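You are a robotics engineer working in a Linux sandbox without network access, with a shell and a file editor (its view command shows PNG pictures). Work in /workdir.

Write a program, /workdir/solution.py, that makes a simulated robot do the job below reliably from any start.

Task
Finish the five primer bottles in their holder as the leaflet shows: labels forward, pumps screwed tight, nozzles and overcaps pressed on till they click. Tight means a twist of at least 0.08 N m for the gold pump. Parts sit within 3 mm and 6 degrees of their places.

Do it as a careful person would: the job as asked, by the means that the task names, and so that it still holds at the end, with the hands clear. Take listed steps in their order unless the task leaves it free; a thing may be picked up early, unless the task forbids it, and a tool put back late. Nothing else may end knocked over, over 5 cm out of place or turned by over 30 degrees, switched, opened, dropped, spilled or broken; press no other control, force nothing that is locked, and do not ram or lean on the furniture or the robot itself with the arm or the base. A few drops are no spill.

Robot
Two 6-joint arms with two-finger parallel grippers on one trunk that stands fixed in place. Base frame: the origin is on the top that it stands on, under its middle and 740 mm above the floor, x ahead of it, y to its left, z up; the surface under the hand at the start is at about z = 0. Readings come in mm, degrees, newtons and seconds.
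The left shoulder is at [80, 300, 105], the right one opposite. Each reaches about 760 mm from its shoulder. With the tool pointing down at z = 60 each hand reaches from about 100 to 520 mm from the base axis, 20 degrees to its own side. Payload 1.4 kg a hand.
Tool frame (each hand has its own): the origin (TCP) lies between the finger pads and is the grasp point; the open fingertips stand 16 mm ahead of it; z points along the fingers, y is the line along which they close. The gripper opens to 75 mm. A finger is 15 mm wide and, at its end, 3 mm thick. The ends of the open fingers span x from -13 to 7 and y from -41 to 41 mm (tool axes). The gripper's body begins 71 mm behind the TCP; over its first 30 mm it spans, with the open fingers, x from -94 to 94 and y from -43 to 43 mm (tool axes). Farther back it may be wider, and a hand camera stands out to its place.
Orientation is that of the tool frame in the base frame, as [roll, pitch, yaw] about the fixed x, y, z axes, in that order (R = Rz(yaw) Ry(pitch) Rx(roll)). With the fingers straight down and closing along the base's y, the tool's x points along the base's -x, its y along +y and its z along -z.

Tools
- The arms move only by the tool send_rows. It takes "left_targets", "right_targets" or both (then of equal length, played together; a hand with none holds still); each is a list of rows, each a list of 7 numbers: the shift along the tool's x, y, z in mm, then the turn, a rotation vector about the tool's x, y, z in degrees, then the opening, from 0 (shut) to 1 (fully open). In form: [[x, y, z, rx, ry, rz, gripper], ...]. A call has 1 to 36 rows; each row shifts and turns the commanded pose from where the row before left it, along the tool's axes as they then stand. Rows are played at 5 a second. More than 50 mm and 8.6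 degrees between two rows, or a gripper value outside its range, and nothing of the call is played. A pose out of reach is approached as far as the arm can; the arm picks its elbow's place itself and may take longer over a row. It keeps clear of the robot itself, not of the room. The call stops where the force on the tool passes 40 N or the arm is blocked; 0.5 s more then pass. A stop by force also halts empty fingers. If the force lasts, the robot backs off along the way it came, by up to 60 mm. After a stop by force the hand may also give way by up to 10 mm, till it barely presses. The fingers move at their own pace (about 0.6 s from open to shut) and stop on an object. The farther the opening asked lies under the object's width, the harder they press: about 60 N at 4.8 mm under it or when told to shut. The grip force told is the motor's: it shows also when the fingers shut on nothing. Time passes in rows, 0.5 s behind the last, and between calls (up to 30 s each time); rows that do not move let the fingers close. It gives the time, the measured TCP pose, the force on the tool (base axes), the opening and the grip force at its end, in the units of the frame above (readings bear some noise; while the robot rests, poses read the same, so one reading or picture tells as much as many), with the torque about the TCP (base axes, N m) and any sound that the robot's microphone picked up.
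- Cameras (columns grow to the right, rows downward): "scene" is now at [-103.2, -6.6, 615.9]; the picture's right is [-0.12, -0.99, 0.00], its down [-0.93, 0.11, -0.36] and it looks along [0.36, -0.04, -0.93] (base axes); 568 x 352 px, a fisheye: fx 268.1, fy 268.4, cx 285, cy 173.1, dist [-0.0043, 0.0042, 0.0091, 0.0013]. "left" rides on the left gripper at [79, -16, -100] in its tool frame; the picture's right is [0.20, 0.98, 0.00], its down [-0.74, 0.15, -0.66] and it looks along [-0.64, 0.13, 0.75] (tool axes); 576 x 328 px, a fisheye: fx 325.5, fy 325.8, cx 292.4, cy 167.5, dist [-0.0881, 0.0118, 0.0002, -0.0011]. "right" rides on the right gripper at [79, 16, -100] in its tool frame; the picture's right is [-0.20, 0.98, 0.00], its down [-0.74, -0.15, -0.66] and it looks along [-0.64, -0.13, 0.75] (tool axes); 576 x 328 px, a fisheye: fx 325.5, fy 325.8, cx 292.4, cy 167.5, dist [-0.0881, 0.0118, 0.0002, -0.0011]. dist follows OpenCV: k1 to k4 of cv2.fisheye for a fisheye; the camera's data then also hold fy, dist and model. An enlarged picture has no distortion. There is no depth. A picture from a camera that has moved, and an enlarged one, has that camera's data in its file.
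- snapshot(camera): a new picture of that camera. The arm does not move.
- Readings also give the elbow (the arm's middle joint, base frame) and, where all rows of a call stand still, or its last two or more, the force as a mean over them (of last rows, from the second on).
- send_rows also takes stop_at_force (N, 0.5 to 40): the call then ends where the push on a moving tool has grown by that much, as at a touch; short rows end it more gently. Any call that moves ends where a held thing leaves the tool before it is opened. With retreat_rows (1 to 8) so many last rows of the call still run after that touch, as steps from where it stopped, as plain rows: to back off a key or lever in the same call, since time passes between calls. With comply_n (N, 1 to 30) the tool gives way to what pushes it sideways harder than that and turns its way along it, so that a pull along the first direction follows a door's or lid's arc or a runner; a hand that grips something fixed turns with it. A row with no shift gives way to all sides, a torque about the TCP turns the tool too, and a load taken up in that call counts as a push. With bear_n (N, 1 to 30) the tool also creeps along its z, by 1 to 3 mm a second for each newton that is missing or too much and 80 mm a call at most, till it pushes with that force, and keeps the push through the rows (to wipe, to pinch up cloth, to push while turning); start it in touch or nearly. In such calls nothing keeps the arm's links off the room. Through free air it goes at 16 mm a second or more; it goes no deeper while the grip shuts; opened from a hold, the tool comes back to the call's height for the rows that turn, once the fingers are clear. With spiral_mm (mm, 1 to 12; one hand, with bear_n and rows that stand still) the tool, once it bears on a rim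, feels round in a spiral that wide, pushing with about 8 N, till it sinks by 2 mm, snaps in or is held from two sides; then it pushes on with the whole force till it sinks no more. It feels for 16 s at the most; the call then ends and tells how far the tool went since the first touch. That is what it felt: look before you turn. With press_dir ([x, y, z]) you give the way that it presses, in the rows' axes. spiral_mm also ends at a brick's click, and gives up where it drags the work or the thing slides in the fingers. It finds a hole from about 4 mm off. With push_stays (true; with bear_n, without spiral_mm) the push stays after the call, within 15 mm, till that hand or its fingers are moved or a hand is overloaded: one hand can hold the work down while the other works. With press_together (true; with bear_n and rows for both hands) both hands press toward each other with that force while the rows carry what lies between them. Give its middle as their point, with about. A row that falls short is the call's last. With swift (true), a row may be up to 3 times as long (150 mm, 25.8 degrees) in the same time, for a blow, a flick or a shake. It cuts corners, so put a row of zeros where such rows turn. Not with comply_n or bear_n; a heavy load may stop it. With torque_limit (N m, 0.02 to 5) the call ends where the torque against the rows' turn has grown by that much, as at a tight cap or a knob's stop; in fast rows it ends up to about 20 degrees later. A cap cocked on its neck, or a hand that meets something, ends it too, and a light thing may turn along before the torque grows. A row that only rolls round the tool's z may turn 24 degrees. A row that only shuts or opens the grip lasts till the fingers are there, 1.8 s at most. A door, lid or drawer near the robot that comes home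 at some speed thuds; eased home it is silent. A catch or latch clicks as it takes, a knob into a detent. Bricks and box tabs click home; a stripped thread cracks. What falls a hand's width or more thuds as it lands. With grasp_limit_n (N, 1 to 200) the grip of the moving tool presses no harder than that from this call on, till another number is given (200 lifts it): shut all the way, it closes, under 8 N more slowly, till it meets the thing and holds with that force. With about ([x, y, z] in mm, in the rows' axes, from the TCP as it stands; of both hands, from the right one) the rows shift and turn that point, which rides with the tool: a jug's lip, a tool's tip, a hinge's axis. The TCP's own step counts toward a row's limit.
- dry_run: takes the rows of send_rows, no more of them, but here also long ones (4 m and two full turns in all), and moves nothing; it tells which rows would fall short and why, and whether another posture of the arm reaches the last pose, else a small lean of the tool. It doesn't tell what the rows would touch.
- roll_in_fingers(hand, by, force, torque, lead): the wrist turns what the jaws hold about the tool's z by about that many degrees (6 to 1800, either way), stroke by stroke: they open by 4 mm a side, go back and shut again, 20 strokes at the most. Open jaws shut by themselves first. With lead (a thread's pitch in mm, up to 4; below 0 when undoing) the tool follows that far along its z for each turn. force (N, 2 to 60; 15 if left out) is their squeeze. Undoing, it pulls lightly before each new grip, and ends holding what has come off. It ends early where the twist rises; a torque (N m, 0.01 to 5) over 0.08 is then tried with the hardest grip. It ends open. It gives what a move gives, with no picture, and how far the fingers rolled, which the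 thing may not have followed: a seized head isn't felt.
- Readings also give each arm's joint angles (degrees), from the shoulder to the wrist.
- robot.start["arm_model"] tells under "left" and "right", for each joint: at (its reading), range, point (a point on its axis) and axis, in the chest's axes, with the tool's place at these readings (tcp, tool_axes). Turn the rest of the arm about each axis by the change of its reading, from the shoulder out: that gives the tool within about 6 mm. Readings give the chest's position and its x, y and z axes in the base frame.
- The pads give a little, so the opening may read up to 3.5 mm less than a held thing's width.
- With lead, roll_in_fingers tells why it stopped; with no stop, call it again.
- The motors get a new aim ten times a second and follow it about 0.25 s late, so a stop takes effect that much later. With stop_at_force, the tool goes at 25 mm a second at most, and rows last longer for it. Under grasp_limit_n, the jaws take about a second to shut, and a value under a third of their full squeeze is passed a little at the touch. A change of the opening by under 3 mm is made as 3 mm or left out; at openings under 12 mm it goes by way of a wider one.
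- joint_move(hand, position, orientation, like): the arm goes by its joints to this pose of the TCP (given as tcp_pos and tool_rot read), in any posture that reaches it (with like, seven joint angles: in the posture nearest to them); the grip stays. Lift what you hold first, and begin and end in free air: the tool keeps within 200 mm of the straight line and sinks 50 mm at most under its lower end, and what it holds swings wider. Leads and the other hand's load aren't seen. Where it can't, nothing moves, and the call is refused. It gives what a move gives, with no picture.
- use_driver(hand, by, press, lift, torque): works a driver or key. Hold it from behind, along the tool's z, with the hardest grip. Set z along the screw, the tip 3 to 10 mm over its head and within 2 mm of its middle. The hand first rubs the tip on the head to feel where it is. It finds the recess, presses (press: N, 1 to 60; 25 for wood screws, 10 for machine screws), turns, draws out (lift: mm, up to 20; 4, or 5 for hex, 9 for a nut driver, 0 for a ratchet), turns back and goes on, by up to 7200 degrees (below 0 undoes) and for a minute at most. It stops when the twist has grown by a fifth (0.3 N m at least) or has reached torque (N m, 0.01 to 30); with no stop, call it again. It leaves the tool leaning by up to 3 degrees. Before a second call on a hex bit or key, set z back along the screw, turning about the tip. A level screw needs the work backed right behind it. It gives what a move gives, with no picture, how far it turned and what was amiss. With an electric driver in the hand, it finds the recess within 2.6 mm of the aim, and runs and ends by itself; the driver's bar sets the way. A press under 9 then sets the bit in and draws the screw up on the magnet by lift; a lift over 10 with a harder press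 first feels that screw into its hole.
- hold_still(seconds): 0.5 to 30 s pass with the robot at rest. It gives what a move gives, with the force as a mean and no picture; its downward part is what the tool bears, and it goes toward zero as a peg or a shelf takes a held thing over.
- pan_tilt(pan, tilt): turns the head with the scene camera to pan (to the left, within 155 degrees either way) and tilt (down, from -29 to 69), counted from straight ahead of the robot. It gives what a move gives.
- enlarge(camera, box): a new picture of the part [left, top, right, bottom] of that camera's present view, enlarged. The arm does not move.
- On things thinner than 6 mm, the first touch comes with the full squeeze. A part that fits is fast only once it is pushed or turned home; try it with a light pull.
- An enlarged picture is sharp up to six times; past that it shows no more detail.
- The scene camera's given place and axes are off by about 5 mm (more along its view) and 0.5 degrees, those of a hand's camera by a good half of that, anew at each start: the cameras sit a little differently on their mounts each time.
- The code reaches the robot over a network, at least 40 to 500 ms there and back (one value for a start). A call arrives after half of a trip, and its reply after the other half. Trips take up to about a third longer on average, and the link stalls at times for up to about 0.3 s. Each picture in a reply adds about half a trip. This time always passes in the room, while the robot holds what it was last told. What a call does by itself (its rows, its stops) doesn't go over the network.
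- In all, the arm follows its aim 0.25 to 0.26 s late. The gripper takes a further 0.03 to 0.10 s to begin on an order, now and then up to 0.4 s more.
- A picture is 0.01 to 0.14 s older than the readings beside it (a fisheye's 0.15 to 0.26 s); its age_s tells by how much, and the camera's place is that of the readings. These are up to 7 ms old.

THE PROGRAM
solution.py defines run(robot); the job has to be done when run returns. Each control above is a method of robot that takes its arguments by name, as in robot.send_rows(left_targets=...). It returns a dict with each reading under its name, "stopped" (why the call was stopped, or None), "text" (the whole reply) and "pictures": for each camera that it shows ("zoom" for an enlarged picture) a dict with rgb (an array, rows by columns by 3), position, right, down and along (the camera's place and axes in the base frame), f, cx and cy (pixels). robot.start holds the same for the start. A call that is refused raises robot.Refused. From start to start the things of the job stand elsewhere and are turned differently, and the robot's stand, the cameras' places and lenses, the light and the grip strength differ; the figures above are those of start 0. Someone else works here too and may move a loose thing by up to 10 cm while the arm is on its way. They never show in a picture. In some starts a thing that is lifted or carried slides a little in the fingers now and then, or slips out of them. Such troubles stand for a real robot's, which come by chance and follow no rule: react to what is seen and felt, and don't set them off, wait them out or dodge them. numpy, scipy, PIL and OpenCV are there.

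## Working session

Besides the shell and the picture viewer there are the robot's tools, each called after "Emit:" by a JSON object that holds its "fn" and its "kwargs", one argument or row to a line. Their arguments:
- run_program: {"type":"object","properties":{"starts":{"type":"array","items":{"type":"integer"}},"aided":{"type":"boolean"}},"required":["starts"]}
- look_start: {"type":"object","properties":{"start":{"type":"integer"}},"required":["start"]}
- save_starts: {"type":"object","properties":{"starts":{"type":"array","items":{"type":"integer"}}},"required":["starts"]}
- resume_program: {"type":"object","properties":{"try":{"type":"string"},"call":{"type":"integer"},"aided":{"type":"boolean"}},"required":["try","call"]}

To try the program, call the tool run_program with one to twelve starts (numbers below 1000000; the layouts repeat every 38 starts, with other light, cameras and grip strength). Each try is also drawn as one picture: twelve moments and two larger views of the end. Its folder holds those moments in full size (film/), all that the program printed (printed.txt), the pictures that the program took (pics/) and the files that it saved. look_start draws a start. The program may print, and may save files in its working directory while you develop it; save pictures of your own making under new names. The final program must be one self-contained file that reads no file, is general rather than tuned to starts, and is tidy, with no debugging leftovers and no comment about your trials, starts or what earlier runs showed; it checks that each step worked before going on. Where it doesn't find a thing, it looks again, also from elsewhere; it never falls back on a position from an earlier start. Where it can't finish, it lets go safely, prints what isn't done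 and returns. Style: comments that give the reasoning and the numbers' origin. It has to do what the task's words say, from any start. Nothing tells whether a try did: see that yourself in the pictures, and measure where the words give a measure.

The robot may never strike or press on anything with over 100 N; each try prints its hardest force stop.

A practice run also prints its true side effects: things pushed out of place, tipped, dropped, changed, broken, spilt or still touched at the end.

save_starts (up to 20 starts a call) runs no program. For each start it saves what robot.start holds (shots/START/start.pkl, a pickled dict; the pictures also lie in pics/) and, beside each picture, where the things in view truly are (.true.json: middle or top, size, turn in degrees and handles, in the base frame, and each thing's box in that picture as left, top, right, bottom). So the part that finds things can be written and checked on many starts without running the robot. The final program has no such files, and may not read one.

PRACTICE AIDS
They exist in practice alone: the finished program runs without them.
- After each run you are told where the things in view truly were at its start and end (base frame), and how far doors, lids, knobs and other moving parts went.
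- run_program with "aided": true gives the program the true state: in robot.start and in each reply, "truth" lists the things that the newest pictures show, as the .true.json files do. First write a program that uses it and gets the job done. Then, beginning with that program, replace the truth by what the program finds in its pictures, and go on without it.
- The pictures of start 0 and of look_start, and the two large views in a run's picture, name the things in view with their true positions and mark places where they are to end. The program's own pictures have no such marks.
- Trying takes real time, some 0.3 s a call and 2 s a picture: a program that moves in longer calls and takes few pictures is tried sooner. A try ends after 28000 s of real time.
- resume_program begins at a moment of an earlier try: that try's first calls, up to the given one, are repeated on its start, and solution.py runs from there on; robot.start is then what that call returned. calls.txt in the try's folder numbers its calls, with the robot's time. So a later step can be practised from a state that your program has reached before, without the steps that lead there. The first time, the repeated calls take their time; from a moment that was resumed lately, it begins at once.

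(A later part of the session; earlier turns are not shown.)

```bash
cd /workdir/dev; cat src/pa_job.py; cat runner.py; ls ../runs/037_start2 ../runs/037_start2/dbg | head -40
```

```text
# ======================================================================================
# The job
# ======================================================================================

STEPS = ("bottle", "pump", "nozzle", "overcap")  # the leaflet's order: all five of each in turn
EASY, FAIR = 8.0, 4.5  # scores of moves that leave room for errors of some millimetres, and of about one
MOST_STEPS = 120       # twenty are needed if no part has to be put aside or turned over
MOST_SETBACKS = 7      # in a row, with no part gone home in between


class Job:
    def __init__(self, robot):
        self.rig = Rig(robot)
        self.holder = None
        self.counts = [0] * 5     # how many parts are home at each pocket, from the left
        self.stacks = [None] * 5  # each bottle with these parts, as one thing
        self.doubtful = []        # pockets at which a part may have been left on its seat, but not home
        self.stale = True         # whether the loose parts have to be looked for
        self.setbacks = 0         # since the last part went home
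        self.tried = []           # the moves that were begun and did not bring a part home

    # ---- what is where

    def kind_for(self, pocket):
        return STEPS[self.counts[pocket]] if self.counts[pocket] else COLOURS[pocket]

    def open_pockets(self):
        return [k for k, count in enumerate(self.counts) if count == min(self.counts)]

    def base(self, pocket):
        return self.stacks[pocket] or self.holder

    def floor(self, pocket):
        return self.holder.pose @ shift(0, PITCH * (2 - pocket), POCKET_FLOOR)

    def seat(self, pocket):
        """Where the pocket's next part is to be let go."""
        return raised(self.floor(pocket), {**SEATS, "pump": PUMP_LOOSE}.get(self.kind_for(pocket), 0.0))

    def loose(self, *kinds):
        """The loose parts of these kinds (or of all), from the left."""
        parts = [thing for thing in self.rig.things if thing.kind in (kinds or KINDS)]
        return sorted(parts, key=lambda part: -part.middle[1])

    def record(self, pocket, part):
        """The part is home, and from now on one with its bottle."""
        self.counts[pocket] += 1
        stack = Thing("stack", self.floor(pocket), stack_pieces(COLOURS[pocket], self.counts[pocket]))
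        self.rig.things = self.rig.besides(part, self.stacks[pocket]) + [stack]
        self.stacks[pocket], self.doubtful, self.setbacks = stack, [], 0

    def find_fittings(self, pan, tilt):
        """Find the fixed things with the head turned so. Gives a calibration on them, or None."""
        rig = self.rig
        rig.head_error = np.eye(4)
        rig.turn_head(pan, tilt)
        view = rig.look(None, slab((200, 400), (-430, 530), (0,)).corners)
        self.holder = holder = find_holder([view])
        holder.pose = Fit([view], holder, [], (10, 10, 0.01, 0.01, 0.01, 3), reach=8).pose
        rack = Thing("rack", holder.pose @ shift(60, -240))  # the two are bolted down together
        rig.things = [holder, rack, Thing("pole", np.eye(4)), *(Thing("foot", shift(*arm_base(side))) for side in (1, -1)),
                      *(Thing("other", holder.pose, pieces) for pieces in FITTINGS)]
        calibration = Calibration(rig, [holder, rack])
        for pan in (30, 0, -30):
            rig.turn_head(pan, tilt)
            calibration.sight(None, rig.look(None, np.vstack([holder.corners(), rack.corners()])))
        rig.things.append(find_leaflet([view], holder))
        return calibration if len(calibration.sightings) > 1 else None

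    def prepare(self):
        """Find the fixed things, and calibrate both arms and all cameras on them."""
        self.rig.play({arm: arm.aims_along([PARKED]) for arm in self.rig.arms})
        calibration = self.find_fittings(0, 58) or self.find_fittings(20, 52) or self.find_fittings(-20, 64)
        if calibration is None:
            raise Trouble("the holder is not to be seen")
        for arm in self.rig.arms:
            calibration.run(arm)
            park(arm)

    def take_stock(self):
        """Forget where the loose parts were, and find them afresh."""
        former = self.loose()
        self.rig.things = self.rig.besides(*former)
        wanted = collections.Counter(kind for pocket, colour in enumerate(COLOURS)
                                     for kind in (colour, *STEPS[1:])[self.counts[pocket]:])
        survey(self.rig, self.holder, wanted, [self.kind_for(pocket) for pocket in self.open_pockets()], former)
        self.stale = False
        trace("stock", self)

    # ---- choosing the next move

    @contextlib.contextmanager
    def holder_filled(self):
        """For planning: as if all bottles stood in the holder."""
        things, stacks = self.rig.things, self.stacks
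        self.stacks = [stack or Thing("stack", self.floor(k), SHAPES[COLOURS[k]]) for k, stack in enumerate(stacks)]
        self.rig.things = self.rig.besides(*stacks) + self.stacks
        try:
            yield
        finally:
            self.rig.things, self.stacks = things, stacks

    def wiser(self, moves):
        """These moves, with those marked down that take or fit a part like one that has been tried in vain."""
        def doubt(move, other):
            grasp_twist = twist_of(move.hold @ inv(move.part.pose) @ other.part.pose @ inv(other.hold))
            if norm(grasp_twist[:3]) < 25 and norm(grasp_twist[3:]) < 25:
                return 0.5
            same_task = (move.arm, move.part.kind, move.pocket) == (other.arm, other.part.kind, other.pocket)
            return 0.75 if same_task and move.pocket is not None and move.hold[:3, 2] @ other.hold[:3, 2] > 0.98 else 1.0

        return [move._replace(score=move.score * np.prod([doubt(move, other) for other in self.tried])) for move in moves]

    def direct(self, part, pocket, known, without=()):
        return self.wiser(direct_moves(self.rig.arms, part, self.seat(pocket), self.base(pocket), pocket, known, without))

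    def relays(self, part, pockets=()):
        """Moves that put the part elsewhere, judged also by how well it can be fitted at pockets from there."""
        moves, verdicts, known = [], {}, {}
        for move in sorted(self.wiser(relay_moves(self.rig.arms, part)), key=lambda move: -move.score):
            resting = come_to_rest(part, move.goal)
            way = resting.pose[:2, 0 if stands(resting) else 2] * (part.kind in COLOURS or not stands(resting))
            key = (*np.round(resting.middle / 30), *np.round(way * 2), round(resting.axis[2]))
            if key not in verdicts and len(verdicts) < 40 and sum(score > EASY for score in verdicts.values()) < 5:
                onward = [each.score for pocket in pockets for each in self.direct(resting, pocket, known, [part])]
                if part.kind != "pump" and not stands(resting):
                    onward.append(0.7 * righting(self.rig.arms, part, resting, known))
                verdicts[key] = max(onward, default=0.0) if pockets else ease(self.rig.arms, resting, [part])
            moves.append(move._replace(score=jointly(move.score, max(verdicts.get(key, 0.0), 0.5))))
        return moves

    def in_the_way(self):
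        """Parts that lie on the holder, or so near to it that its bottles would hem them in."""
        for part in self.loose():
            gap = self.holder.pieces[0].distance(apply(inv(self.holder.pose), part.corners() * (1, 1, 0) + 5 * UP)).min()
            if gap < -2:
                yield part
            elif gap < 80 and part.kind not in COLOURS and min(self.counts) == 0:
                with self.holder_filled():
                    later = ease(self.rig.arms, part)
                if later < FAIR and ease(self.rig.arms, part) > later + 1:
                    yield part

    def hindrances(self, part):
        """The loose parts without which this one would be easier to take."""
        near = sorted(self.loose(), key=lambda other: other.distance(apply(part.pose, part.skin)).min())
        near, before = [other for other in near if other is not part][:5], ease(self.rig.arms, part)
        for count in range(1, len(near) + 1):
            if before < FAIR and ease(self.rig.arms, part, near[:count]) > before + 2:
                return near[:count][::-1]
        return []

    def ways_to_free(self, part, moves):
        """Lists of moves: the fair ones among these, those that make room round the part, and the rest."""
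        yield [move for move in moves if move.score >= FAIR]
        for other in self.hindrances(part):
            yield self.relays(other)
        yield [move for move in moves if move.score < FAIR]

    def options(self):
        """Lists of possible moves, those that are preferred first."""
        for part in self.in_the_way():
            yield from self.ways_to_free(part, self.relays(part))
        pockets, known, moves = self.open_pockets(), {}, collections.defaultdict(list)
        # Parts from the left go to pockets on the left, so that mostly one arm reaches both.
        pairs = sorted((abs(rank - order) * (part.kind not in COLOURS), order, rank, part, pocket)
                       for order, pocket in enumerate(pockets)
                       for rank, part in enumerate(self.loose(self.kind_for(pocket))))
        for *_, part, pocket in pairs:
            direct = self.direct(part, pocket, known)
            yield [move for move in direct if move.score >= EASY]
            moves[part] += [move for move in direct if move.score < EASY]
        for part in moves:  # a second grasp has its risks, too
            relays = self.relays(part, [pocket for *_, other, pocket in pairs if other is part][:2])
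            moves[part] += [move._replace(score=0.75 * move.score) for move in relays]
            yield [move for move in moves[part] if move.score >= FAIR]
        for part in moves:
            yield from self.ways_to_free(part, [move for move in moves[part] if move.score < FAIR])

    def approach(self, moves):
        """The best of these moves that can be made, or None."""
        return approach(sorted(moves, key=lambda move: -move.score + 0.5 * move.arm.parked))

    # ---- doing it

    def find_on_seat(self, pocket):
        """Look from a few sides whether the pocket's next part sits on its seat, and if so, get it home."""
        part, base = Thing(self.kind_for(pocket), self.seat(pocket)), self.base(pocket)
        self.rig.things = [thing for thing in self.rig.things if thing.kind not in KINDS or not overlap(thing, part)] + [part]
        grip = GRIPS[part.kind][0]
        moves = [Move(score, arm, part, grip, hold, part.pose, pocket) for arm in self.rig.arms
                 for group in grasps(arm, part, grip) for score, hold in group if abs(hold[0, 2]) < 0.45]
        for _ in range(3):
            move = self.approach(moves)
            if move is None:
                break
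            fitting = Fitting(move.arm, part, base, move.goal)
            try:
                fitting.find_on_seat()
            except Trouble:
                moves = [other for other in moves if angle_between(other.hold[1, :3], move.hold[1, :3]) > 50]
            else:
                return self.finish(move, fitting)
        self.rig.things.remove(part)

    def finish(self, move, fitting):
        """See to it that a part that sits on its seat is home."""
        part, self.doubtful = move.part, [move.pocket]
        if part.kind in COLOURS:
            off = fitting.find_on_seat()
            trace("seated", off)
            if norm(off[:3]) > 3.5 or norm(off[3:]) > 5:
                self.doubtful = []
                raise Trouble(f"the {part.kind} bottle does not sit in its pocket")
        elif part.kind == "pump":
            Screwing(self.rig, fitting.base, part).run()
        else:
            was_down = fitting.height() < 1  # then it may have snapped on before
            grasp(move)
            snapped = fitting.press()
            let_go(move.arm, 25)
            if not snapped and not was_down:
                raise Trouble(f"the {part.kind} did not snap on")
        self.record(move.pocket, part)

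    def fit(self, move):
        """Bring the held part home."""
        base = self.base(move.pocket)
        fitting = Fitting(move.arm, move.part, base, carry_over(move.arm, base, move.goal))
        self.doubtful = [move.pocket]
        if move.part.kind in ("nozzle", "overcap"):
            fitting.press_on()
            self.record(move.pocket, move.part)
        else:
            fitting.insert()
            self.finish(move, fitting)

    def step(self):
        """Get one part home, or at least nearer to that."""
        trace("step", self)
        if self.doubtful:
            return self.find_on_seat(self.doubtful.pop())
        if self.stale:
            self.take_stock()
        move = next(filter(None, map(self.approach, self.options())), None)
        if move is None:
            self.doubtful = self.open_pockets()
            raise Trouble(f"no {STEPS[min(self.counts)]} can be taken")
        trace("move", self, move, move.pocket)
        self.tried.append(move._replace(part=move.part.at(move.part.pose)))
        if still_suits(move):
            pick(move)
            if move.pocket is None:
                put_down(move.arm, [move.goal])
            else:
                self.fit(move)
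                self.tried.pop()

    def free_hands(self):
        """Put down what a hand still holds, and draw both arms back."""
        for arm in self.rig.arms:
            if not arm.parked:
                relax(arm)
                if arm.held and holds(arm, arm.grip):
                    self.doubtful = []
                    with contextlib.suppress(Trouble):
                        rise(arm, max(OVER_PARTS - arm.held.corners()[:, 2].min(), 5))
                    put_down(arm)
                else:
                    with contextlib.suppress(Trouble):
                        let_go(arm, 30)
                park(arm)

    def work(self):
        for _ in range(MOST_STEPS):
            if min(self.counts) == len(STEPS) or self.setbacks > MOST_SETBACKS:
                return
            try:
                if self.stale:
                    self.free_hands()
                self.step()
            except Exception as trouble:  # whatever went wrong, the hands must not stay as they are
                print(f"Looking again, as {trouble}.")
                trace("trouble", self, trouble)
                self.setbacks += 1
                self.stale = True

    def looks_right(self, stack):
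        """Whether the head's camera sees the bottle with its parts where it should stand."""
        for tilt in (55, 45):
            self.rig.turn_head(heading(stack.middle), tilt)
            with contextlib.suppress(Trouble):
                pose = measure(self.rig.look(None, around(stack.middle, 110)), stack, self.rig.besides(stack),
                               4, (2, 2, 2, 0.5, 0.5, 1))
                if norm(pose[:3, 3] - stack.pose[:3, 3]) < 7:
                    return True
        return False

    def report(self):
        faults = [f"the {colour} bottle is not in the holder" if count == 0 else f"the {colour} bottle has no {STEPS[count]}"
                  for colour, count in zip(COLOURS, self.counts) if count < len(STEPS)]
        faults += [f"the {colour} bottle does not look right" for colour, stack in zip(COLOURS, self.stacks)
                   if stack and not self.looks_right(stack)]
        faults += [f"the {arm.name} hand is not clear" for arm in self.rig.arms if not arm.parked]
        print("Not done: " + "; ".join(faults) + "." if faults else "All five bottles are finished.")

    def run(self):
        try:
            self.prepare()
        except Trouble as trouble:
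            print(f"Cannot begin, as {trouble}.")
        else:
            self.work()
        self.wind_up()

    def wind_up(self):
        for _ in range(3):
            with contextlib.suppress(Trouble):
                self.free_hands()
        self.report()


def run(robot):
    Job(robot).run()
"""Development wrapper: logs, overlays and checkpoints around the real program."""
from exp_cal import *
import core
def f(p): return f'{p.kind}({p.middle[0]:.0f},{p.middle[1]:.0f},{p.middle[2]:.0f}|{np.degrees(np.arccos(np.clip(p.axis[2],-1,1))):.0f})'
def how(m):
    T=m.part.pose@inv(m.hold); return f'{m.arm.name[0]} slant{np.degrees(np.arccos(-T[2,2])):.0f} bank{np.degrees(np.arcsin(abs(T[2,1]))):.0f} w{m.grip.width:.0f} s{m.score:.1f}'
class JobTracer(Tracer):
    lags=[]
    def __call__(s,what,*a):
        if what!='lag' and s.lags: log('  lags',*s.lags); s.lags.clear()
        n=s.robot.n+s.base; g=s.g; t=f"[{n} {g.readings['clock']:.0f}s {time.time()-s.t0:.0f}r]"
        if what=='move':
            m=a[1]; log('==',t,f(m.part),how(m),'->',a[2] if a[2] is not None else f(m.part.at(m.goal)),a[0].counts)
        elif what=='step': checkpoint(a[0],g,f'ck{n}.pkl'); log('checkpoint',n)
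        elif what=='stock': log('stock',t,[f(p)+f'{getattr(p,"quality",0):.2f}' for p in a[0].loose()])
        elif what=='trouble': log('!!',t,a[1],'|',brief(s.robot.last)[:300]); log(''.join(traceback.format_tb(a[1].__traceback__)[1:]).replace('/workdir/dev/','').replace('\n   ','')[:900])
        elif what=='lag': s.lags.append(round(a[0]))
        elif what=='push': log(f'  [{n}] push aim {a[0]:.0f} left {a[1]:.1f} force {a[2]:.1f}','SNAP'*a[3])
        else: Tracer.__call__(s,what,*a)
class Listening(Logged):
    def __getattr__(s,name):
        fn=Logged.__getattr__(s,name)
        def call(**k):
            r=fn(**k); b=brief(r) if name!='dry_run' else ''
            if (r['stopped'] and 'torque' not in r['stopped']) or ('heard' in b and 'snap' not in b): log(f'  [{s.n}] ~~',name,b[:300])
            return r
        return call
def go(robot,ck=None,prep=None):
    robot=Listening(robot); robot.views=[]; keep_cases()
    try:
        if ck:
            job=pickle.load(open(ck,'rb')); g=job.rig; g.robot=robot; g.readings=robot.start
        else: job=Job(robot); g=job.rig
        record_views(g,robot); tr=JobTracer(g,robot); tr.t0=time.time(); tr.base=int(ck.split('ck')[-1][:-4]) if ck else 0
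        if prep: prep(job)
        (job.work(),job.wind_up()) if ck else job.run()
    finally: robot.save(views=robot.views); pickle.dump(CASES,open('cases.pkl','wb'))
CASES=[]
def freeze(things): return [(t.kind,t.pose.copy(),None if t.kind in SHAPES else t.pieces) for t in things]
def keep_cases():
    m0,h0=core.measure,core.measure_hold
    def measure(view,thing,others,*a,**k):
        CASES.append(dict(what='measure',n=view.n,thing=freeze([thing])[0],others=freeze([o for o in others if norm(o.middle-thing.middle)<o.radius+260]),a=a,k=k)); return m0(view,thing,others,*a,**k)
    def measure_hold(arm,view,*a,**k):
        p=arm.held; CASES.append(dict(what='hold',n=view.n,thing=freeze([p])[0],others=freeze([o for o in arm.rig.besides(p) if norm(o.middle-p.middle)<o.radius+400]),tool=arm.pose,grip=GRIPS[p.kind].index(arm.grip) if arm.grip in GRIPS[p.kind] else 0)); return h0(arm,view,*a,**k)
    core.measure,core.measure_hold=measure,measure_hold
def load_cases(run,pick=lambda c:True):
    d=f'/workdir/runs/{run}'; cs=[c for c in pickle.load(open(d+'/cases.pkl','rb')) if pick(c)]
    for c in cs:
        v=load_view(d,c['n']); yield dict(c,view=v,thing=Thing(*c['thing']),others=[Thing(*o) for o in c['others']],run=run)
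_L={}
def load_view(d,n):
    if d not in _L: _L.clear(); _L[d]=({e['n']:e for e in load_run(d) if 'refused' not in e},{r['n']:r for r in pickle.load(open(d+'/extra.pkl','rb'))['views']})
    lg,vs=_L[d]; r=vs[n]; parts=[]
    for side,q,foot,w,cam in r['bodies']:
        parts+=[Thing('robot',foot@forward(side,q),hand_pieces(w)+CAMERA_PIECES[side]*cam)]+[Thing('robot',foot@f,p) for f,p in zip(link_poses(side,q),LINK_PIECES)]
    v=View(rgb(lg[n]['pics']['zoom']),r['pose'],r['wood'],parts); v.__dict__.update({k:x for k,x in r.items() if k not in('pose','wood')}); return v
../runs/037_start2:
calls.txt
cases.pkl
ck1061.pkl
ck1075.pkl
ck1142.pkl
ck1156.pkl
ck1227.pkl
ck1241.pkl
ck1378.pkl
ck1392.pkl
ck173.pkl
ck202.pkl
ck233.pkl
ck266.pkl
ck292.pkl
ck363.pkl
ck383.pkl
ck456.pkl
ck478.pkl
ck547.pkl
ck574.pkl
ck774.pkl
ck779.pkl
ck79.pkl
ck793.pkl
ck860.pkl
ck874.pkl
ck976.pkl
ck990.pkl
dbg
extra.pkl
film
film.png
log.pkl
log.txt
pics
printed.txt
solution.py
start.pkl
```

```bash
cd /workdir/dev; cat src/p7_survey.py
```

```text
# ======================================================================================
# Finding the bench's fittings
# ======================================================================================

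def slab(xs, ys, zs):
    return box(xs, ys, zs, "other", traced=False)


# What else is there, with a little to spare: these count from the holder's middle ...
FITTINGS = [[slab((-90, 165), (-720, -495), (0, 75)), slab((110, 420), (-900, -495), (0, 350))],  # tester stand
            [slab((425, 600), (-900, 700), (0, 900))], [slab((-600, 600), (620, 800), (0, 900))]]  # wall, shelves
# ... and these from the base: the head's pole and the arms' feet.
SHAPES["pole"] = [lathe([(53, 0), (53, 45)], "robot"),
                  Piece([(x + dx, y, z) for x, z in ((5, 0), (-185, 600)) for dx in (-42, 42) for y in (-38, 38)], "robot")]
SHAPES["foot"] = [slab((-37, 36), (-101, 101), (0, 8))]
# The leaflet is a board that leans back by 26 degrees; its frame lies in the middle of its foot.
SHAPES["leaflet"] = [
    Piece(apply(turn("y", 26), list(itertools.product((0, 4), (-210, 210), (0, 306)))), "white"),
    Piece([(x, y, z) for x, z in ((6, 0), (175, 0), (140, 272)) for y in (-208, 208)], "other", traced=False)]


def top_view(views, colours, xs, ys, z):
    """How much each point of a grid at that height has one of these colours, in the view that says most."""
    points = np.stack([*np.meshgrid(xs, ys, indexing="ij"), np.full((len(xs), len(ys)), z)], -1)
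    result = np.zeros(points.shape[:2], np.float32)
    for view in views:
        pixels = view.project(points)
        result = np.maximum(result, view.shows(pixels) * sum(sample(view.likeness(c), pixels) for c in colours))
    return result


def find_holder(views):
    """The holder is the slate bar of its size with none of that colour round it."""
    xs, ys = np.arange(120, 520, 2.0), np.arange(-560, 620, 2.0)
    dark = top_view(views, ("slate", "black"), xs, ys, HOLDER_TOP - 3)
    inside, around = (cv2.boxFilter(dark, -1, size, normalize=False, borderType=cv2.BORDER_CONSTANT)
                      for size in ((151, 33), (171, 53)))
    i, j = np.unravel_index((2 * inside - around).argmax(), dark.shape)
    return Thing("holder", shift(xs[i], ys[j]))


def find_leaflet(views, holder):
    """Its foot is the place behind the holder where the bench turns white over the board's width."""
    xs, ys = holder.pose[0, 3] + np.arange(150, 330, 2.0), holder.pose[1, 3] + np.arange(-400, 500, 2.0)
    white = cv2.boxFilter(top_view(views, ("white",), xs, ys, 0), -1, (210, 7), borderType=cv2.BORDER_CONSTANT)
    rise = white[8:] - white[:-8]
    i, j = np.unravel_index(rise.argmax(), rise.shape)
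    leaflet = Thing("leaflet", shift(xs[i + 4], ys[j]))
    leaflet.pose = Fit(views, leaflet, [], (5, 8, 0.01, 0.01, 0.5, 3), reach=14, pivot=leaflet.pose[:3, 3]).pose
    return leaflet


# ======================================================================================
# Finding the parts
# ======================================================================================

# The patch by which a part is first noticed: its colour, its size and its height in the part.
PATCHES = {colour: (colour, 42.0, 36.0) for colour in COLOURS}
PATCHES.update(pump=("gold", 24.0, 63.0), nozzle=("white", 16.0, 7.0), overcap=("dark", 28.0, 15.0))
KINDS = {**dict.fromkeys(COLOURS, 1), "pump": 5, "nozzle": 5, "overcap": 5}
BENCH_FRONT = -40.0
SURE = 0.78  # a match's quality; labels, tabs and shadows that happen to look like a part get up to about 0.67


def patch_map(view, kind):
    likeness = view.likeness(PATCHES[kind][0])
    if kind in COLOURS:  # bridge the label, which is 23 mm high
        size = int(14 * view.scale(view.on_level(view.size / 2, 0))) * 2 + 1
        return cv2.morphologyEx(likeness, cv2.MORPH_CLOSE, np.ones((size, size)))
    return np.clip(likeness / 1.5 - 1.5, 0, 1) if kind == "overcap" else likeness


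def patches(view, kind):
    """Pixels at which the view has a patch of that kind's colour and size."""
    size = PATCHES[kind][1] * view.scale(view.on_level(view.size / 2, 0))
    skip = max(int(size / 12), 1)
    image = cv2.blur(patch_map(view, kind), (skip, skip))[::skip, ::skip]
    inner, outer = (cv2.GaussianBlur(image, (0, 0), share * size / skip) for share in (0.22, 0.7))
    standing_out = inner - 0.8 * outer
    peaks = (standing_out == cv2.dilate(standing_out, np.ones((7, 7)))) & (standing_out > 0.15)
    return np.argwhere(peaks)[:, ::-1] * float(skip)


def in_sight(eye, points, things):
    """Which of these points none of the things hides from eye."""
    reach, free = norm(points - eye, axis=1), np.ones(len(points), bool)
    for _, _, hits in first_hits(eye, unit(points - eye), things):
        free &= hits > reach
    return free


def unhidden(view, points, others):
    """Which of these points the view shows."""
    in_field = view.shows(view.project(points)) & (view.depth(points) > 20)
    return in_field & in_sight(view.eye, points, others + view.robot_parts)


def quality_of(view, part, fit, others):
    """From 0 to 1: how well outline and colour agree with the part, and how much of it shows."""
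    whole = Outline(view, part, [], free=True)
    showing = fit.seen * whole.total / max(len(whole.points), 1)
    main = part.pieces[0]
    inside = apply(part.pose, main.middle + np.vstack([(main.corners[::3] - main.middle) * k for k in (0.4, 0.75)]))
    inside = inside[unhidden(view, inside, others)]
    filled = sample(patch_map(view, part.kind), view.project(inside)).mean() if len(inside) else 0.0
    score = fit.score
    if part.kind == "nozzle" and score > 0.4:  # its shaded side is as bright as the wood, so go by colour
        contrast = Outline(view, part, others).contrast(np.zeros((1, 1, 2)), 2 * view.scale(part.middle))
        score = np.clip(contrast / 0.6, 0, 1).sum() / max(len(contrast), 1)
    return score * min(showing + 0.25, 1) * min(filled / 0.45, 1)


def rest_poses(kind, odd):
    """The usual or the odd ways in which such a part rests, with its patch over the origin.

    Each comes with whether something has to prop the part up for it.
    """
    def tipped(tilt, floor=0.0):
        pose = turn("y", tilt) @ shift(z=-PATCHES[kind][2])
        pose = raised(pose, floor - Thing(kind, pose).corners()[:, 2].min())
        yaws = np.arange(0, 360, 10) if tilt else np.arange(0, 90 if kind in COLOURS else 1, 12)
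        return [(each @ turn("z", spin), floor > 0 or tilt % 90 > 0)
                for each in turn("z", yaws) @ pose for spin in ((0, 90) if kind in COLOURS else (0,))]

    if not odd:
        return tipped(90 if kind == "pump" else 0)
    if kind == "pump":  # its tube leans on the holder, or its head has slid into a pocket
        return tipped(110) + tipped(128, POCKET_FLOOR) + tipped(90, HOLDER_TOP)
    if kind == "overcap":  # it is too wide to stay on the holder's ledge
        return tipped(90)
    leaning = tipped(55) + tipped(72) + tipped(110) if kind in COLOURS else []
    return tipped(90) + tipped(0, HOLDER_TOP) + tipped(90, HOLDER_TOP) + leaning


def tell_ends(view, part, others):
    """A nozzle's or overcap's outline is much the same either way round; its open end shows as a dark hole."""
    if part.kind not in ("nozzle", "overcap") or part.ends_known:
        return
    length = 2 * part.local_middle[2]
    other_way = part.pose @ shift(z=length) @ turn("x", 180)
    top_shown, foot_shown = sorted((part.pose, other_way), key=lambda pose: -pose[:3, 2] @ (view.eye - part.middle))
    slant = angle_between(top_shown[:3, 2], view.eye - apply(top_shown, (0, 0, length)))

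    def face(*radii):
        return apply(top_shown, np.vstack([ring(radius, length, n=12) for radius in radii]))

    def brightness(points, percentile=50):
        return np.percentile(sample(view.rgb, view.project(points)).mean(1), percentile) + 0.1

    if slant > 62 or not unhidden(view, face(2, 6), others).all():
        return
    if part.kind == "nozzle":  # a hole is at most 0.8 times as bright as the ring round it, a top at least 0.95
        is_open, sure = brightness(face(1, 2, 3), 12) < 0.85 * brightness(face(5.6)), True
    else:
        # The inside is at most 0.04 times as bright as the bench, unless the camera looks right
        # down it. The glossy top has 0.3, but only 0.07 where it mirrors the hand.
        share = brightness(face(2, 4.5, 7)) / brightness(ring(32, 0, *part.middle[:2]), 65)
        is_open, sure = share < 0.055, share < 0.04 or share > 0.25
    part.pose, part.ends_known = foot_shown if is_open else top_shown, sure


def match(view, kind, pixel, others, odd):
    """The part of that kind that best explains the patch at pixel, with its quality; or None."""
    guesses = []
    guess = Thing(kind, np.eye(4))
    for pose, propped in rest_poses(kind, odd):
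        height = apply(pose, (0, 0, PATCHES[kind][2]))[2]
        patch = view.on_level(pixel, height)
        guess = guess.at(shift(*patch[:2]) @ pose)
        if gaps(apply(guess.pose, guess.skin), 0.0, others) < 12 if propped else gaps(patch[None], 0.0, others) > 0:
            score, pixels = best_shift(view, guess, others, 0.25 * PATCHES[kind][1] * view.scale(patch))
            guesses.append((score, guess.at(shift(*view.on_level(pixel + pixels, height) - patch) @ guess.pose)))
    best = None
    for score, guess in sorted(guesses, key=lambda each: -each[0])[:3]:
        if score > 0.15:
            tilt = 6.0 if odd and PATCHES[kind][2] > 30 else 0.3  # the long ones may lean on something
            fit = Fit([view], guess, others, (4, 4, 0.3, tilt, tilt, 8), reach=5)
            part = guess.at(fit.pose)
            part.quality = quality_of(view, part, fit, others)
            if best is None or part.quality > best.quality:
                best = part
    if best:
        tell_ends(view, best, others)
    return best


def overlap(a, b):
    """Whether two things reach into each other by more than measuring can explain."""
    def cores(thing):
        return apply(thing.pose, np.vstack([piece.middle + (piece.corners[::5] - piece.middle) * k
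                                            for piece in thing.pieces for k in (0, 0.5)]))
    return a.distance(cores(b)).min() < -1.5 or b.distance(cores(a)).min() < -1.5


def unexplained(view, kind, pixel, others, odd):
    """Whether a patch lies over the bench and belongs to none of the others."""
    height = 40.0 if odd else 13.0 if kind == "pump" else PATCHES[kind][2]
    patch, bench = view.on_level(pixel[None], height), view.on_level(pixel[None], 0.0)
    return (patch[0, 0] > BENCH_FRONT and unhidden(view, patch, others)[0]
            and unhidden(view, bench, [other for other in others if other.kind == kind])[0])


def find_parts(views, wanted, known, odd=False):
    """The parts that the views show besides the known things; wanted tells how many of each kind are sought."""
    sought = [(view, kind, pixel) for kind, count in wanted.items() if count > 0
              for view in views for pixel in patches(view, kind)]
    parts = []
    for least in (SURE, 0.65):  # the sure ones first, as they may hide some of the others
        others = known + parts
        matches = [match(view, kind, pixel, others, odd) for view, kind, pixel in sought
                   if sum(part.kind == kind for part in parts) < wanted[kind]
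                   and unexplained(view, kind, pixel, others, odd)]
        for part in sorted(filter(None, matches), key=lambda each: -each.quality):
            trace("match", part)
            if (part.quality > least and sum(other.kind == part.kind for other in parts) < wanted[part.kind]
                    and not any(overlap(part, other) for other in parts + [k for k in known if k.kind in KINDS])):
                parts.append(part)
    return parts


def head_views(rig, holder):
    """The head camera's enlarged views of all the bench on which parts may lie."""
    views = []
    for y in holder.pose[1, 3] + np.array([410, 150, -110, -370]):
        rig.turn_head(0.8 * heading((380, y)), 56)
        views += [rig.look(None, ring(195, 20, x, y, n=8)) for x in (140, 460)]
    return views


class Search:
    """Keeps the odds that a missing part lies at each place, and takes a hand's camera where they are best."""

    def __init__(self, rig, holder):
        self.rig = rig
        xs, ys = np.arange(0, 421 + holder.pose[0, 3] - 20, 20.0), holder.pose[1, 3] + np.arange(-480, 581, 20.0)
        cells = np.array([(x, y, 10.0) for x in xs for y in ys])
        bodies = rig.things + [arm.body()[1] for arm in rig.arms]
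        self.cells = cells[gaps(cells[:, None], 0.0, bodies) > 5]
        self.odds = np.ones(len(self.cells))

    def note(self, views):
        """A part is seldom missed in plain view, but more often where it seems to touch something."""
        for offsets, factor in ((ring(10, 0, n=4), 0.25), (np.vstack([ring(22, 0, n=4), ring(22, 22, n=4)]), 0.1)):
            shown = [np.all([unhidden(view, self.cells + offset, self.rig.things) for offset in offsets], axis=0)
                     for view in views]
            self.odds[np.any(shown, axis=0)] *= factor

    def near(self, part, distance):
        return norm(self.cells[:, :2] - part.middle[:2], axis=1) < distance

    def look(self):
        count, dice = 250, self.rig.dice
        targets = self.cells[dice.choice(len(self.cells), count, p=self.odds / self.odds.sum())]
        yaw, slant, distance = dice.uniform((-180, 0, 250), (180, 35, 380), (count, 3)).T
        sight = hand_pose(targets, yaw, slant)
        eyes = targets - sight[:, :3, 2] * distance[:, None]
        options = []
        for arm in self.rig.arms:
            poses = hand_pose(eyes, yaw, slant - 27)  # at 27 degrees to the fingers the camera sees past their tips
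            poses[:, :3, 3] -= poses[:, :3, :3] @ arm.mount[:3, 3]
            q = arm.inverse(poses)
            for k in np.flatnonzero(arm.room(q) > 3)[:25]:
                if lowest(arm, q[k]) > OVER_PARTS and clearance(arm, q[k:k + 1], FULL_OPENING)[0] > 30:
                    near = norm(self.cells - targets[k], axis=1) < 0.3 * distance[k]
                    free = in_sight(eyes[k], self.cells[near], self.rig.things + [arm.body()[1]])
                    options.append((self.odds[near][free].sum(), arm, q[k], ring(0.4 * distance[k], 10, *targets[k, :2])))
        for _, arm, q, field in sorted(options, key=lambda each: -each[0])[:6]:
            try:
                take_turn(arm)
                arm.opening = FULL_OPENING
                travel(arm, q)
            except Trouble:
                continue
            return [self.rig.look(arm, field)]
        return []


def survey(rig, holder, wanted, urgent, former):
    """Find the wanted loose parts afresh: with the head's camera, then with the hands' for the rest.

    The search goes on for longer while one of the urgent kinds is missing. former tells where the
    parts were before, if they have been found before; some may have fallen since.
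    """
    for arm in rig.arms:
        park(arm)
    views = head_views(rig, holder)
    rig.things = [thing for thing in rig.things if thing.kind != "leaflet"] + [find_leaflet(views, holder)]
    wanted, unsure, search = dict(wanted), [], Search(rig, holder)

    def is_near(part, others):
        return any(other.kind == part.kind and norm(other.middle - part.middle) < 15 for other in others)

    def accept(part):
        if wanted[part.kind] > 0 and not any(overlap(part, other) for other in rig.things if other.kind in KINDS):
            rig.things.append(part)
            wanted[part.kind] -= 1

    def take_stock(views, odd_kinds):
        """A doubtful match draws the search there, and counts only if nothing better turns up."""
        search.note(views)
        for odd in (False, True):
            sought = {kind: count for kind, count in wanted.items() if kind in odd_kinds or not odd}
            for part in find_parts(views, sought, rig.things, odd):
                if part.quality > SURE:
                    accept(part)
                else:
                    if sum(is_near(part, [other]) for other in unsure) < 2:
                        search.odds[search.near(part, 35)] = 10
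                    unsure.append(part)

    take_stock(views, KINDS if former else ["pump"])
    for part in former:
        if not is_near(part, rig.things):
            search.odds *= 1 + 6 * search.near(part, 45) + 3 * search.near(part, 120)
    for look in range(32):
        if any(count for kind, count in wanted.items() if look < 14 or kind in urgent):
            take_stock(search.look(), KINDS if former or look > 4 else ["pump"])
    for part in sorted(unsure, key=lambda each: -each.quality):
        accept(part)
```

```bash
cd /workdir/dev; cat src/p9_handling.py
```

```text
# ======================================================================================
# Taking a part and putting it down
# ======================================================================================

def look_at(arm, point, radius=62.0):
    """A close view; a field of this size is still sharp, yet does not resolve the glossy rims."""
    return arm.rig.look(arm, around(point, radius))


def measure(view, thing, others, reach, spread, twists=(0.0,), pivot=None):
    """A thing's pose in a view, if it lies within reach mm of where it was thought to be."""
    starts = (thing.pose, locate(view, thing, others, reach, twists))
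    fit = max((Fit([view], thing, others, spread, reach=7, pivot=pivot, start=start) for start in starts),
              key=lambda each: each.score)
    trace("measure", view, thing, fit, others)
    if fit.score < 0.55 or fit.count < 25 or fit.seen < 0.2 * (thing.kind in KINDS):
        raise Trouble(f"the {thing.kind} is not where it should be")
    return fit.pose


def remeasure(view, part, others, reach):
    """Measure a loose part anew. The bench fixes its height and tilt."""
    twists = (0, -7, 7) if part.kind in COLOURS or not stands(part) else (0,)
    on_bench = part.corners()[:, 2].min() < 4 and not 0.1 < abs(part.axis[2]) < 0.99
    rest = (0.7, 0.4, 0.4) if on_bench else (3, 4, 4)
    part.pose = measure(view, part, others, reach, (reach, reach, *rest, 8), twists)


def inspect(arm, part):
    """Measure the part with the hand's camera, and also those that the fingers have to pass."""
    view = look_at(arm, part.middle, 74)
    try:
        remeasure(view, part, arm.rig.besides(part), 12.0)
    except Trouble:  # it may have rolled, or been pushed
        remeasure(view, part, arm.rig.besides(part), 36.0)
    tell_ends(view, part, arm.rig.besides(part))
    for other in arm.rig.besides(part):
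        if other.kind in KINDS and other.distance(apply(part.pose, part.skin)).min() < 35:
            with contextlib.suppress(Trouble):
                remeasure(view, other, arm.rig.besides(other), 4.0)


def slid_poses(view, part, others, axes, pivot):
    """The likeliest few poses of a part that may have slid and swung between the pads."""
    slides, found = np.array([(x, 0, z) for x in range(-16, 17) for z in range(-8, 23)]) @ axes.T, []
    for tilt in range(-48, 49, 4):
        guess = part.at(moved(part.pose, np.r_[0, 0, 0, tilt * axes[:, 1]], pivot))
        outline = Outline(view, guess, others, count=120, plain=True)
        if len(outline.points) > 10:
            scores = outline.agreement(view.project(outline.points[:, None] + slides) - outline.pixels[:, None])
            found.append((scores.max(), shift(*slides[scores.argmax()]) @ guess.pose))
    return [pose for _, pose in sorted(found, key=lambda each: -each[0])[:6]]


def measure_hold(arm, view):
    """Measure how the held part sits. The pads centre it and keep it square to them, but it may slide."""
    part, axes = arm.held, arm.pose[:3, :3]
    pivot, others = part.point(arm.grip.height), arm.rig.besides(part)

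    def fitted(pose, spread):
        return Fit([view], part.at(pose), others, spread, reach=7, axes=axes, pivot=pivot, plain=True)

    if in_sight(view.eye, apply(part.pose, part.skin), others).mean() < 0.4 and holds(arm, arm.grip):
        return  # something stands before it; it is measured again before it is let go
    fit = fitted(part.pose, (1.5, 0.3, 1.5, 0.7, 3, 1.5))
    if fit.score < 0.9:
        # The wide search may find something by chance, so it has to match clearly better.
        fits = [fitted(pose, (2, 0.3, 2, 0.7, 4, 1.5)) for pose in slid_poses(view, part, others, axes, pivot)]
        fit = max([fit] + fits, key=lambda each: each.score - 0.06 * (each is not fit))
    trace("hold", view, part, fit, others)
    if fit.score < 0.65:
        raise Trouble(f"the {part.kind} is not in the fingers as it should be")
    part.pose, arm.hold = fit.pose, inv(arm.pose) @ fit.pose


def holds(arm, grip):
    """The pads give a little, so the opening reads up to 3.5 mm less than the part's width."""
    return max(grip.width - 4.5, 1.0) < arm.width < grip.width + 1.5


def vantage(move):
    """The tool's pose from which to measure the part: right before the grasp or, if it is hidden from there, near to that."""
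    arm, part, T = move.arm, move.part, move.part.pose @ inv(move.hold)
    points, others = apply(part.pose, part.skin), arm.rig.besides(part)
    best, most = None, 0.25
    for yaw, swing in sorted(itertools.product(range(-180, 180, 30), range(-60, 61, 20)), key=norm):
        pose = drawn_back(moved(T, (0, 0, 0, 0, 0, yaw), T[:3, 3]) @ turn("y", swing), HOVER + min(norm((yaw, swing)), 60))
        if yaw == swing == 0 or rate(arm, [pose[None]], move.grip.opening)[0] > 3:
            shown = in_sight((pose @ arm.mount)[:3, 3], points, others).mean()
            if shown > 0.6:
                return pose
            if shown > most:
                best, most = pose, shown + 0.1
    if best is None:
        raise NoWay(f"the {part.kind} is hidden from all sides")
    return best


def approach(moves):
    """Bring the hand before the part for the first of these moves that the arm can make. Gives that, or None."""
    failed = collections.defaultdict(list)
    for move in moves:
        arm, T = move.arm, move.part.pose @ inv(move.hold)
        if len(failed[arm]) < 40 and not any(abs(arm.inverse(T) - q).max() < 7 for q in failed[arm]):
            take_turn(arm)
            arm.opening = move.grip.opening
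            try:
                travel(arm, arm.inverse(vantage(move)), onward=[drawn_back(T, HOVER), drawn_back(T, -3)])
                return move
            except NoWay:
                failed[arm].append(arm.inverse(T))
    return None


def grasp(move):
    """Go in from before the part, and shut the fingers on it."""
    arm, part, grip = move.arm, move.part, move.grip
    T = part.pose @ inv(move.hold)
    if norm(twist_of(inv(arm.pose) @ T)[3:]) > 15:
        travel(arm, arm.inverse(drawn_back(T, HOVER)))
    steer(arm, drawn_back(T, 35), 1.5)
    steer(arm, T, 0.8)
    set_opening(arm, 0.0, grasp_limit_n=grip.squeeze)
    trace("gripped", arm)
    if not holds(arm, grip):
        raise Trouble(f"the fingers did not get hold of the {part.kind}")
    hold = inv(arm.pose) @ part.pose
    hold[1, 3] -= apply(hold, (0, 0, grip.height))[1]
    arm.held, arm.grip, arm.hold = part, grip, aligned(hold, hold[:3, 2] * (1, 0, 1), apply(hold, (0, 0, grip.height)))


def still_suits(move):
    """Measure the part from close by, and tell whether the move can be made as planned."""
    arm, part = move.arm, move.part
    believed = part.at(part.pose)
    inspect(arm, part)
    if 6 < norm(part.middle - believed.middle) < 15:
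        steer(arm, shift(*part.middle - believed.middle) @ arm.pose, 3.0)
        inspect(arm, part)
    return (norm(part.middle - believed.middle) < 15 and part.axis @ believed.axis > 0
            and rate_grasps(arm, part, move.grip, (part.pose @ inv(move.hold))[None])[0] > -1)


def pick(move):
    grasp(move)
    rise(move.arm, 30)
    measure_hold(move.arm, look_at(move.arm, move.part.middle))


def let_go(arm, height):
    """Open a little and draw back straight up."""
    opening, arm.held = min(arm.width + 12, FULL_OPENING), None
    set_opening(arm, opening)
    rise(arm, height)


def bring(arm, goals, height):
    """Carry the held part to that height over the first of these goals that the arm can get to."""
    for goal in goals[:12]:
        T = goal @ inv(arm.hold)
        with contextlib.suppress(NoWay):
            travel(arm, reachable(arm, raised(T, height)), onward=[raised(T, -3)])
            return goal
    raise Trouble(f"the {arm.held.kind} cannot be brought there as it is held")


def put_down(arm, wished=()):
    """Put the held part on the bench: in the wished pose if there is one, else wherever there is room."""
    part = arm.held
    others = sorted(rests(arm, part, arm.grip, arm.hold, free_spots(arm.rig)), key=lambda each: -each[0])
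    T = bring(arm, [*wished, *(pose for _, pose in others)], 35) @ inv(arm.hold)
    try:
        measure_hold(arm, look_at(arm, part.middle))
    finally:  # a part that cannot be made out is lowered all the same, by feel
        T = raised(T, max(-apply(T @ arm.hold, part.skin)[:, 2].min(), 2 - lowest(arm, arm.inverse(T))))
        try:
            steer(arm, raised(T, 5), 1.5)
            go_through(arm, line(arm.pose, raised(T, -1), 3.0))
        except Blocked:
            relax(arm)
        let_go(arm, 35)
    part.pose = come_to_rest(part, part.pose).pose


# ======================================================================================
# Fitting the parts
# ======================================================================================

# The height of each part's lower end over the bottle's, once it is home; measured in pictures.
SEATS = {"pump": 9.2, "nozzle": 87.0, "overcap": 78.2}
PUMP_LOOSE, THREAD_PITCH = 15.7, 3.2  # an unscrewed pump rests on the thread, two turns higher


def stack_pieces(colour, count):
    """What shows of a bottle and the parts on it; count is 1 for the bare bottle."""
    body, neck, mouth, *labels = SHAPES[colour]
    collar, step, stem, _, _, nozzle, overcap = (
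        piece.raised(height) for kind, height in SEATS.items() for piece in SHAPES[kind])
    return [body, *labels] + ([neck, mouth], [collar, step, stem], [collar, step, nozzle], [collar, overcap])[count - 1]


def carry_over(arm, base, seat):
    """Carry the held part to just above its seat on base. Gives the seat, turned as suits the arm best."""
    goals, scores = seatings(arm, arm.held, arm.hold, seat, base)
    order = np.argsort(-scores)
    return bring(arm, goals[order[scores[order] > -1]], STROKES[arm.held.kind] + 16)


class Fitting:
    """Brings a part to its seat on base, which is the holder or a bottle in it."""

    def __init__(self, arm, part, base, seat):
        self.arm, self.part, self.base, self.seat = arm, part, base, seat
        self.error = np.eye(4)  # by which base and seat seem to be displaced, to the arm as it now stands
        self.stroke = STROKES[part.kind]

    def tool(self, height):
        """The tool's pose that holds the part so high over its seat."""
        return raised(self.error @ self.seat @ inv(self.arm.hold), height)

    def height(self):
        return self.part.pose[2, 3] - (self.error @ self.seat)[2, 3]

    def find_base(self, view, pivot):
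        """Measure where base seems to be; if it shows too little, what is known so far has to do."""
        with contextlib.suppress(Trouble):
            seen = measure(view, self.base.at(self.error @ self.base.pose), self.arm.rig.besides(self.base),
                           4, (2, 2, 1, 0.3, 0.3, 0.7), pivot=pivot)
            self.error = seen @ inv(self.base.pose)

    def find_on_seat(self):
        """Measure the part, which is not held and should be on its seat; gives its twist from there."""
        pivot = self.part.point(GRIPS[self.part.kind][0].height)
        view = look_at(self.arm, pivot, 75)
        self.find_base(view, pivot)
        others = self.arm.rig.besides(self.part, self.base) + [self.base.at(self.error @ self.base.pose)]
        self.part.pose = measure(view, self.part.at(self.error @ self.seat), others, 8, (0.7, 0.7, 6, 2, 2, 3), pivot=pivot)
        return twist_of(inv(self.error @ self.seat) @ self.part.pose)

    def line_up(self, look_height, height, lead=0.0):
        """Look from look_height, and then bring the part to that height, true to the axis at lead over its end.

        Part and base are measured in one picture, so that what is left of the arm's errors drops out.
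        """
        arm, part, entry = self.arm, self.part, apply(self.seat, (0, 0, self.stroke))
        steer(arm, self.tool(look_height), 4.0)
        view = look_at(arm, (entry + part.middle) / 2, 55 + part.radius * 0.8)
        measure_hold(arm, view)
        self.find_base(view, entry)
        steer(arm, self.tool(height), 0.9 if part.kind == "pump" else 0.6, point=apply(arm.hold, (0, 0, lead)))

    def push(self, overshoot, force):
        """Aim at most so far past the seat, till the hand feels that force or a snap is heard.

        The arm gives by 1 to 3 mm for each newton, so the force grows gently.
        """
        arm, snaps, start = self.arm, self.arm.rig.snaps, self.height()
        heights = np.linspace(start, -overshoot, int((start + overshoot) / 3.5) + 2)[1:]
        for some in np.array_split(heights, max(len(heights) // 3, 1)):
            reply = arm.rig.play({arm: aims_for(arm, [self.tool(height) for height in some])})
            felt = reply[arm.name + "_ft_force"][2]
            trace("push", some[-1], self.height(), felt, arm.rig.snaps - snaps)
            if arm.rig.snaps > snaps or reply["stopped"] or felt > force or self.height() < -8:
                break
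        relax(arm)
        return arm.rig.snaps > snaps

    def insert(self):
        """Lower the held bottle or pump till it rests on its seat, and let go."""
        for _ in range(3):
            self.line_up(self.stroke + 13, self.stroke + 4)
            with contextlib.suppress(Blocked):
                if self.part.kind == "pump":  # the thin tube finds its way, but the collar has little play
                    self.line_up(20, 14, lead=52)
                self.push(6, 12)
                if abs(self.height()) < 4:
                    return let_go(self.arm, 30)
            relax(self.arm)
        raise Trouble(f"the {self.part.kind} does not go in")

    def press(self):
        """Press the held nozzle or overcap till it snaps on, which takes 10 to 13 N. Tells whether it did."""
        return self.push(90, 28)

    def press_on(self):
        """Once the part may have entered it is raised but little, and let go in any case: it would take the bottle along."""
        self.line_up(self.stroke + 13, self.stroke + 4)
        try:
            for _ in range(2):
                if self.press():
                    return
                self.line_up(min(self.stroke, self.height() + 8) + 3, min(self.stroke, self.height() + 8) + 2)
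            if not self.press():
                raise Trouble(f"the {self.part.kind} did not snap on")
        finally:
            let_go(self.arm, 25)


class Screwing:
    """Screws a pump down from above, stroke by stroke.

    The fingers stand 44 mm off the wrist's axis, so the whole arm has to go round with them.
    """

    FINGERTIPS = 67.0  # over the bottle's lower end: on the collar, loose or tight, and clear of the shoulder
    OPENING = 39.0

    def __init__(self, rig, stack, pump):
        self.rig, self.stack, self.pump = rig, stack, pump
        self.point = stack.point(self.FINGERTIPS)
        self.arm = self.first = self.span = None

    def pose(self, angle):
        """The tool's pose so far, clockwise, from where a stroke begins."""
        return hand_pose(self.point, self.first - angle, np.zeros_like(angle)) @ shift(z=-16)

    def turned(self):
        return (self.first - heading(-self.arm.pose[:3, 0]) + 60) % 360 - 60

    def strokes(self):
        """The strokes for which there is room, as (arm, first heading, span); the long and roomy ones first."""
        self.first, runs = 0.0, []
        poses = self.pose(np.arange(0, 360, 5.0))
        for arm in self.rig.arms:
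            scores = rate(arm, [poses, raised(poses, 8)], self.OPENING, [self.stack, self.pump])
            for first, count in itertools.product(range(0, 72, 2), range(7, 42, 4)):
                worst = scores[(first + np.arange(count)) % 72].min()
                if worst > 0:
                    runs.append((count + 2 * min(worst, 9) + 6 * (not arm.parked), arm, -5.0 * first, 5.0 * (count - 1)))
        return [run[1:] for run in sorted(runs, key=lambda run: -run[0])]

    def approach(self):
        for self.arm, self.first, self.span in self.strokes()[:60:3]:
            take_turn(self.arm)
            self.arm.opening = self.OPENING
            with contextlib.suppress(NoWay):
                travel(self.arm, reachable(self.arm, raised(self.pose(0), 42)),
                       onward=self.pose(np.linspace(0, self.span + 3, 7)))
                return
        raise Trouble("no hand has room to turn the pump")

    def swing(self, to, sink=0.0, **options):
        angles = np.linspace(self.turned(), to, int(abs(to - self.turned()) / 7.5) + 2)[1:]
        poses = [raised(self.pose(angle), -sink * (1 + angle / 360 * THREAD_PITCH / 2)) for angle in angles]
        self.arm.lead = np.zeros(6)  # it changes all along the stroke
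        return self.rig.play({self.arm: aims_for(self.arm, poses)}, **options)["stopped"]

    def run(self):
        self.approach()
        arm = self.arm
        fitting = Fitting(arm, self.pump, self.stack, raised(self.stack.pose, SEATS["pump"]))
        fitting.find_base(look_at(arm, self.stack.point(60), 70), self.point)
        self.point = apply(fitting.error, self.point)
        steer(arm, arm.forward(reachable(arm, raised(self.pose(0), 25))), 1.5)
        # The twist passes 0.08 N m some 30 degrees before a hard stop. A stop at 0.3 N m is well
        # above the wrist's friction, and counts once a fresh grip meets it again at once.
        total, stops = 0.0, 0
        while stops < 2:
            if total > 1500:
                raise Trouble("the pump does not get tight")
            steer(arm, self.pose(0), 0.9)
            set_opening(arm, 0.0, grasp_limit_n=35.0)
            if not holds(arm, GRIPS["pump"][0]):
                raise Trouble("the fingers did not get hold of the pump's collar")
            stopped = self.swing(self.span, sink=2.0, torque_limit=0.3)
            trace("stroke", self.turned(), stopped)
            if stopped and "torque" not in stopped:
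                raise Trouble("the hand was stopped while it turned the pump")
            stops = 0 if not stopped else stops + 1 if self.turned() < 30 else 1
            total += max(self.turned(), 40)
            set_opening(arm, self.OPENING)
            find_aim(arm)
            if stops < 2 and self.swing(0.0):
                raise Trouble("the hand was stopped on its way back round the pump")
        rise(arm, 35)
        if total < 500 and fitting.find_on_seat()[2] > 2.5:  # it takes two turns from where it rests
            raise Trouble("the pump is stuck before it is down")
```

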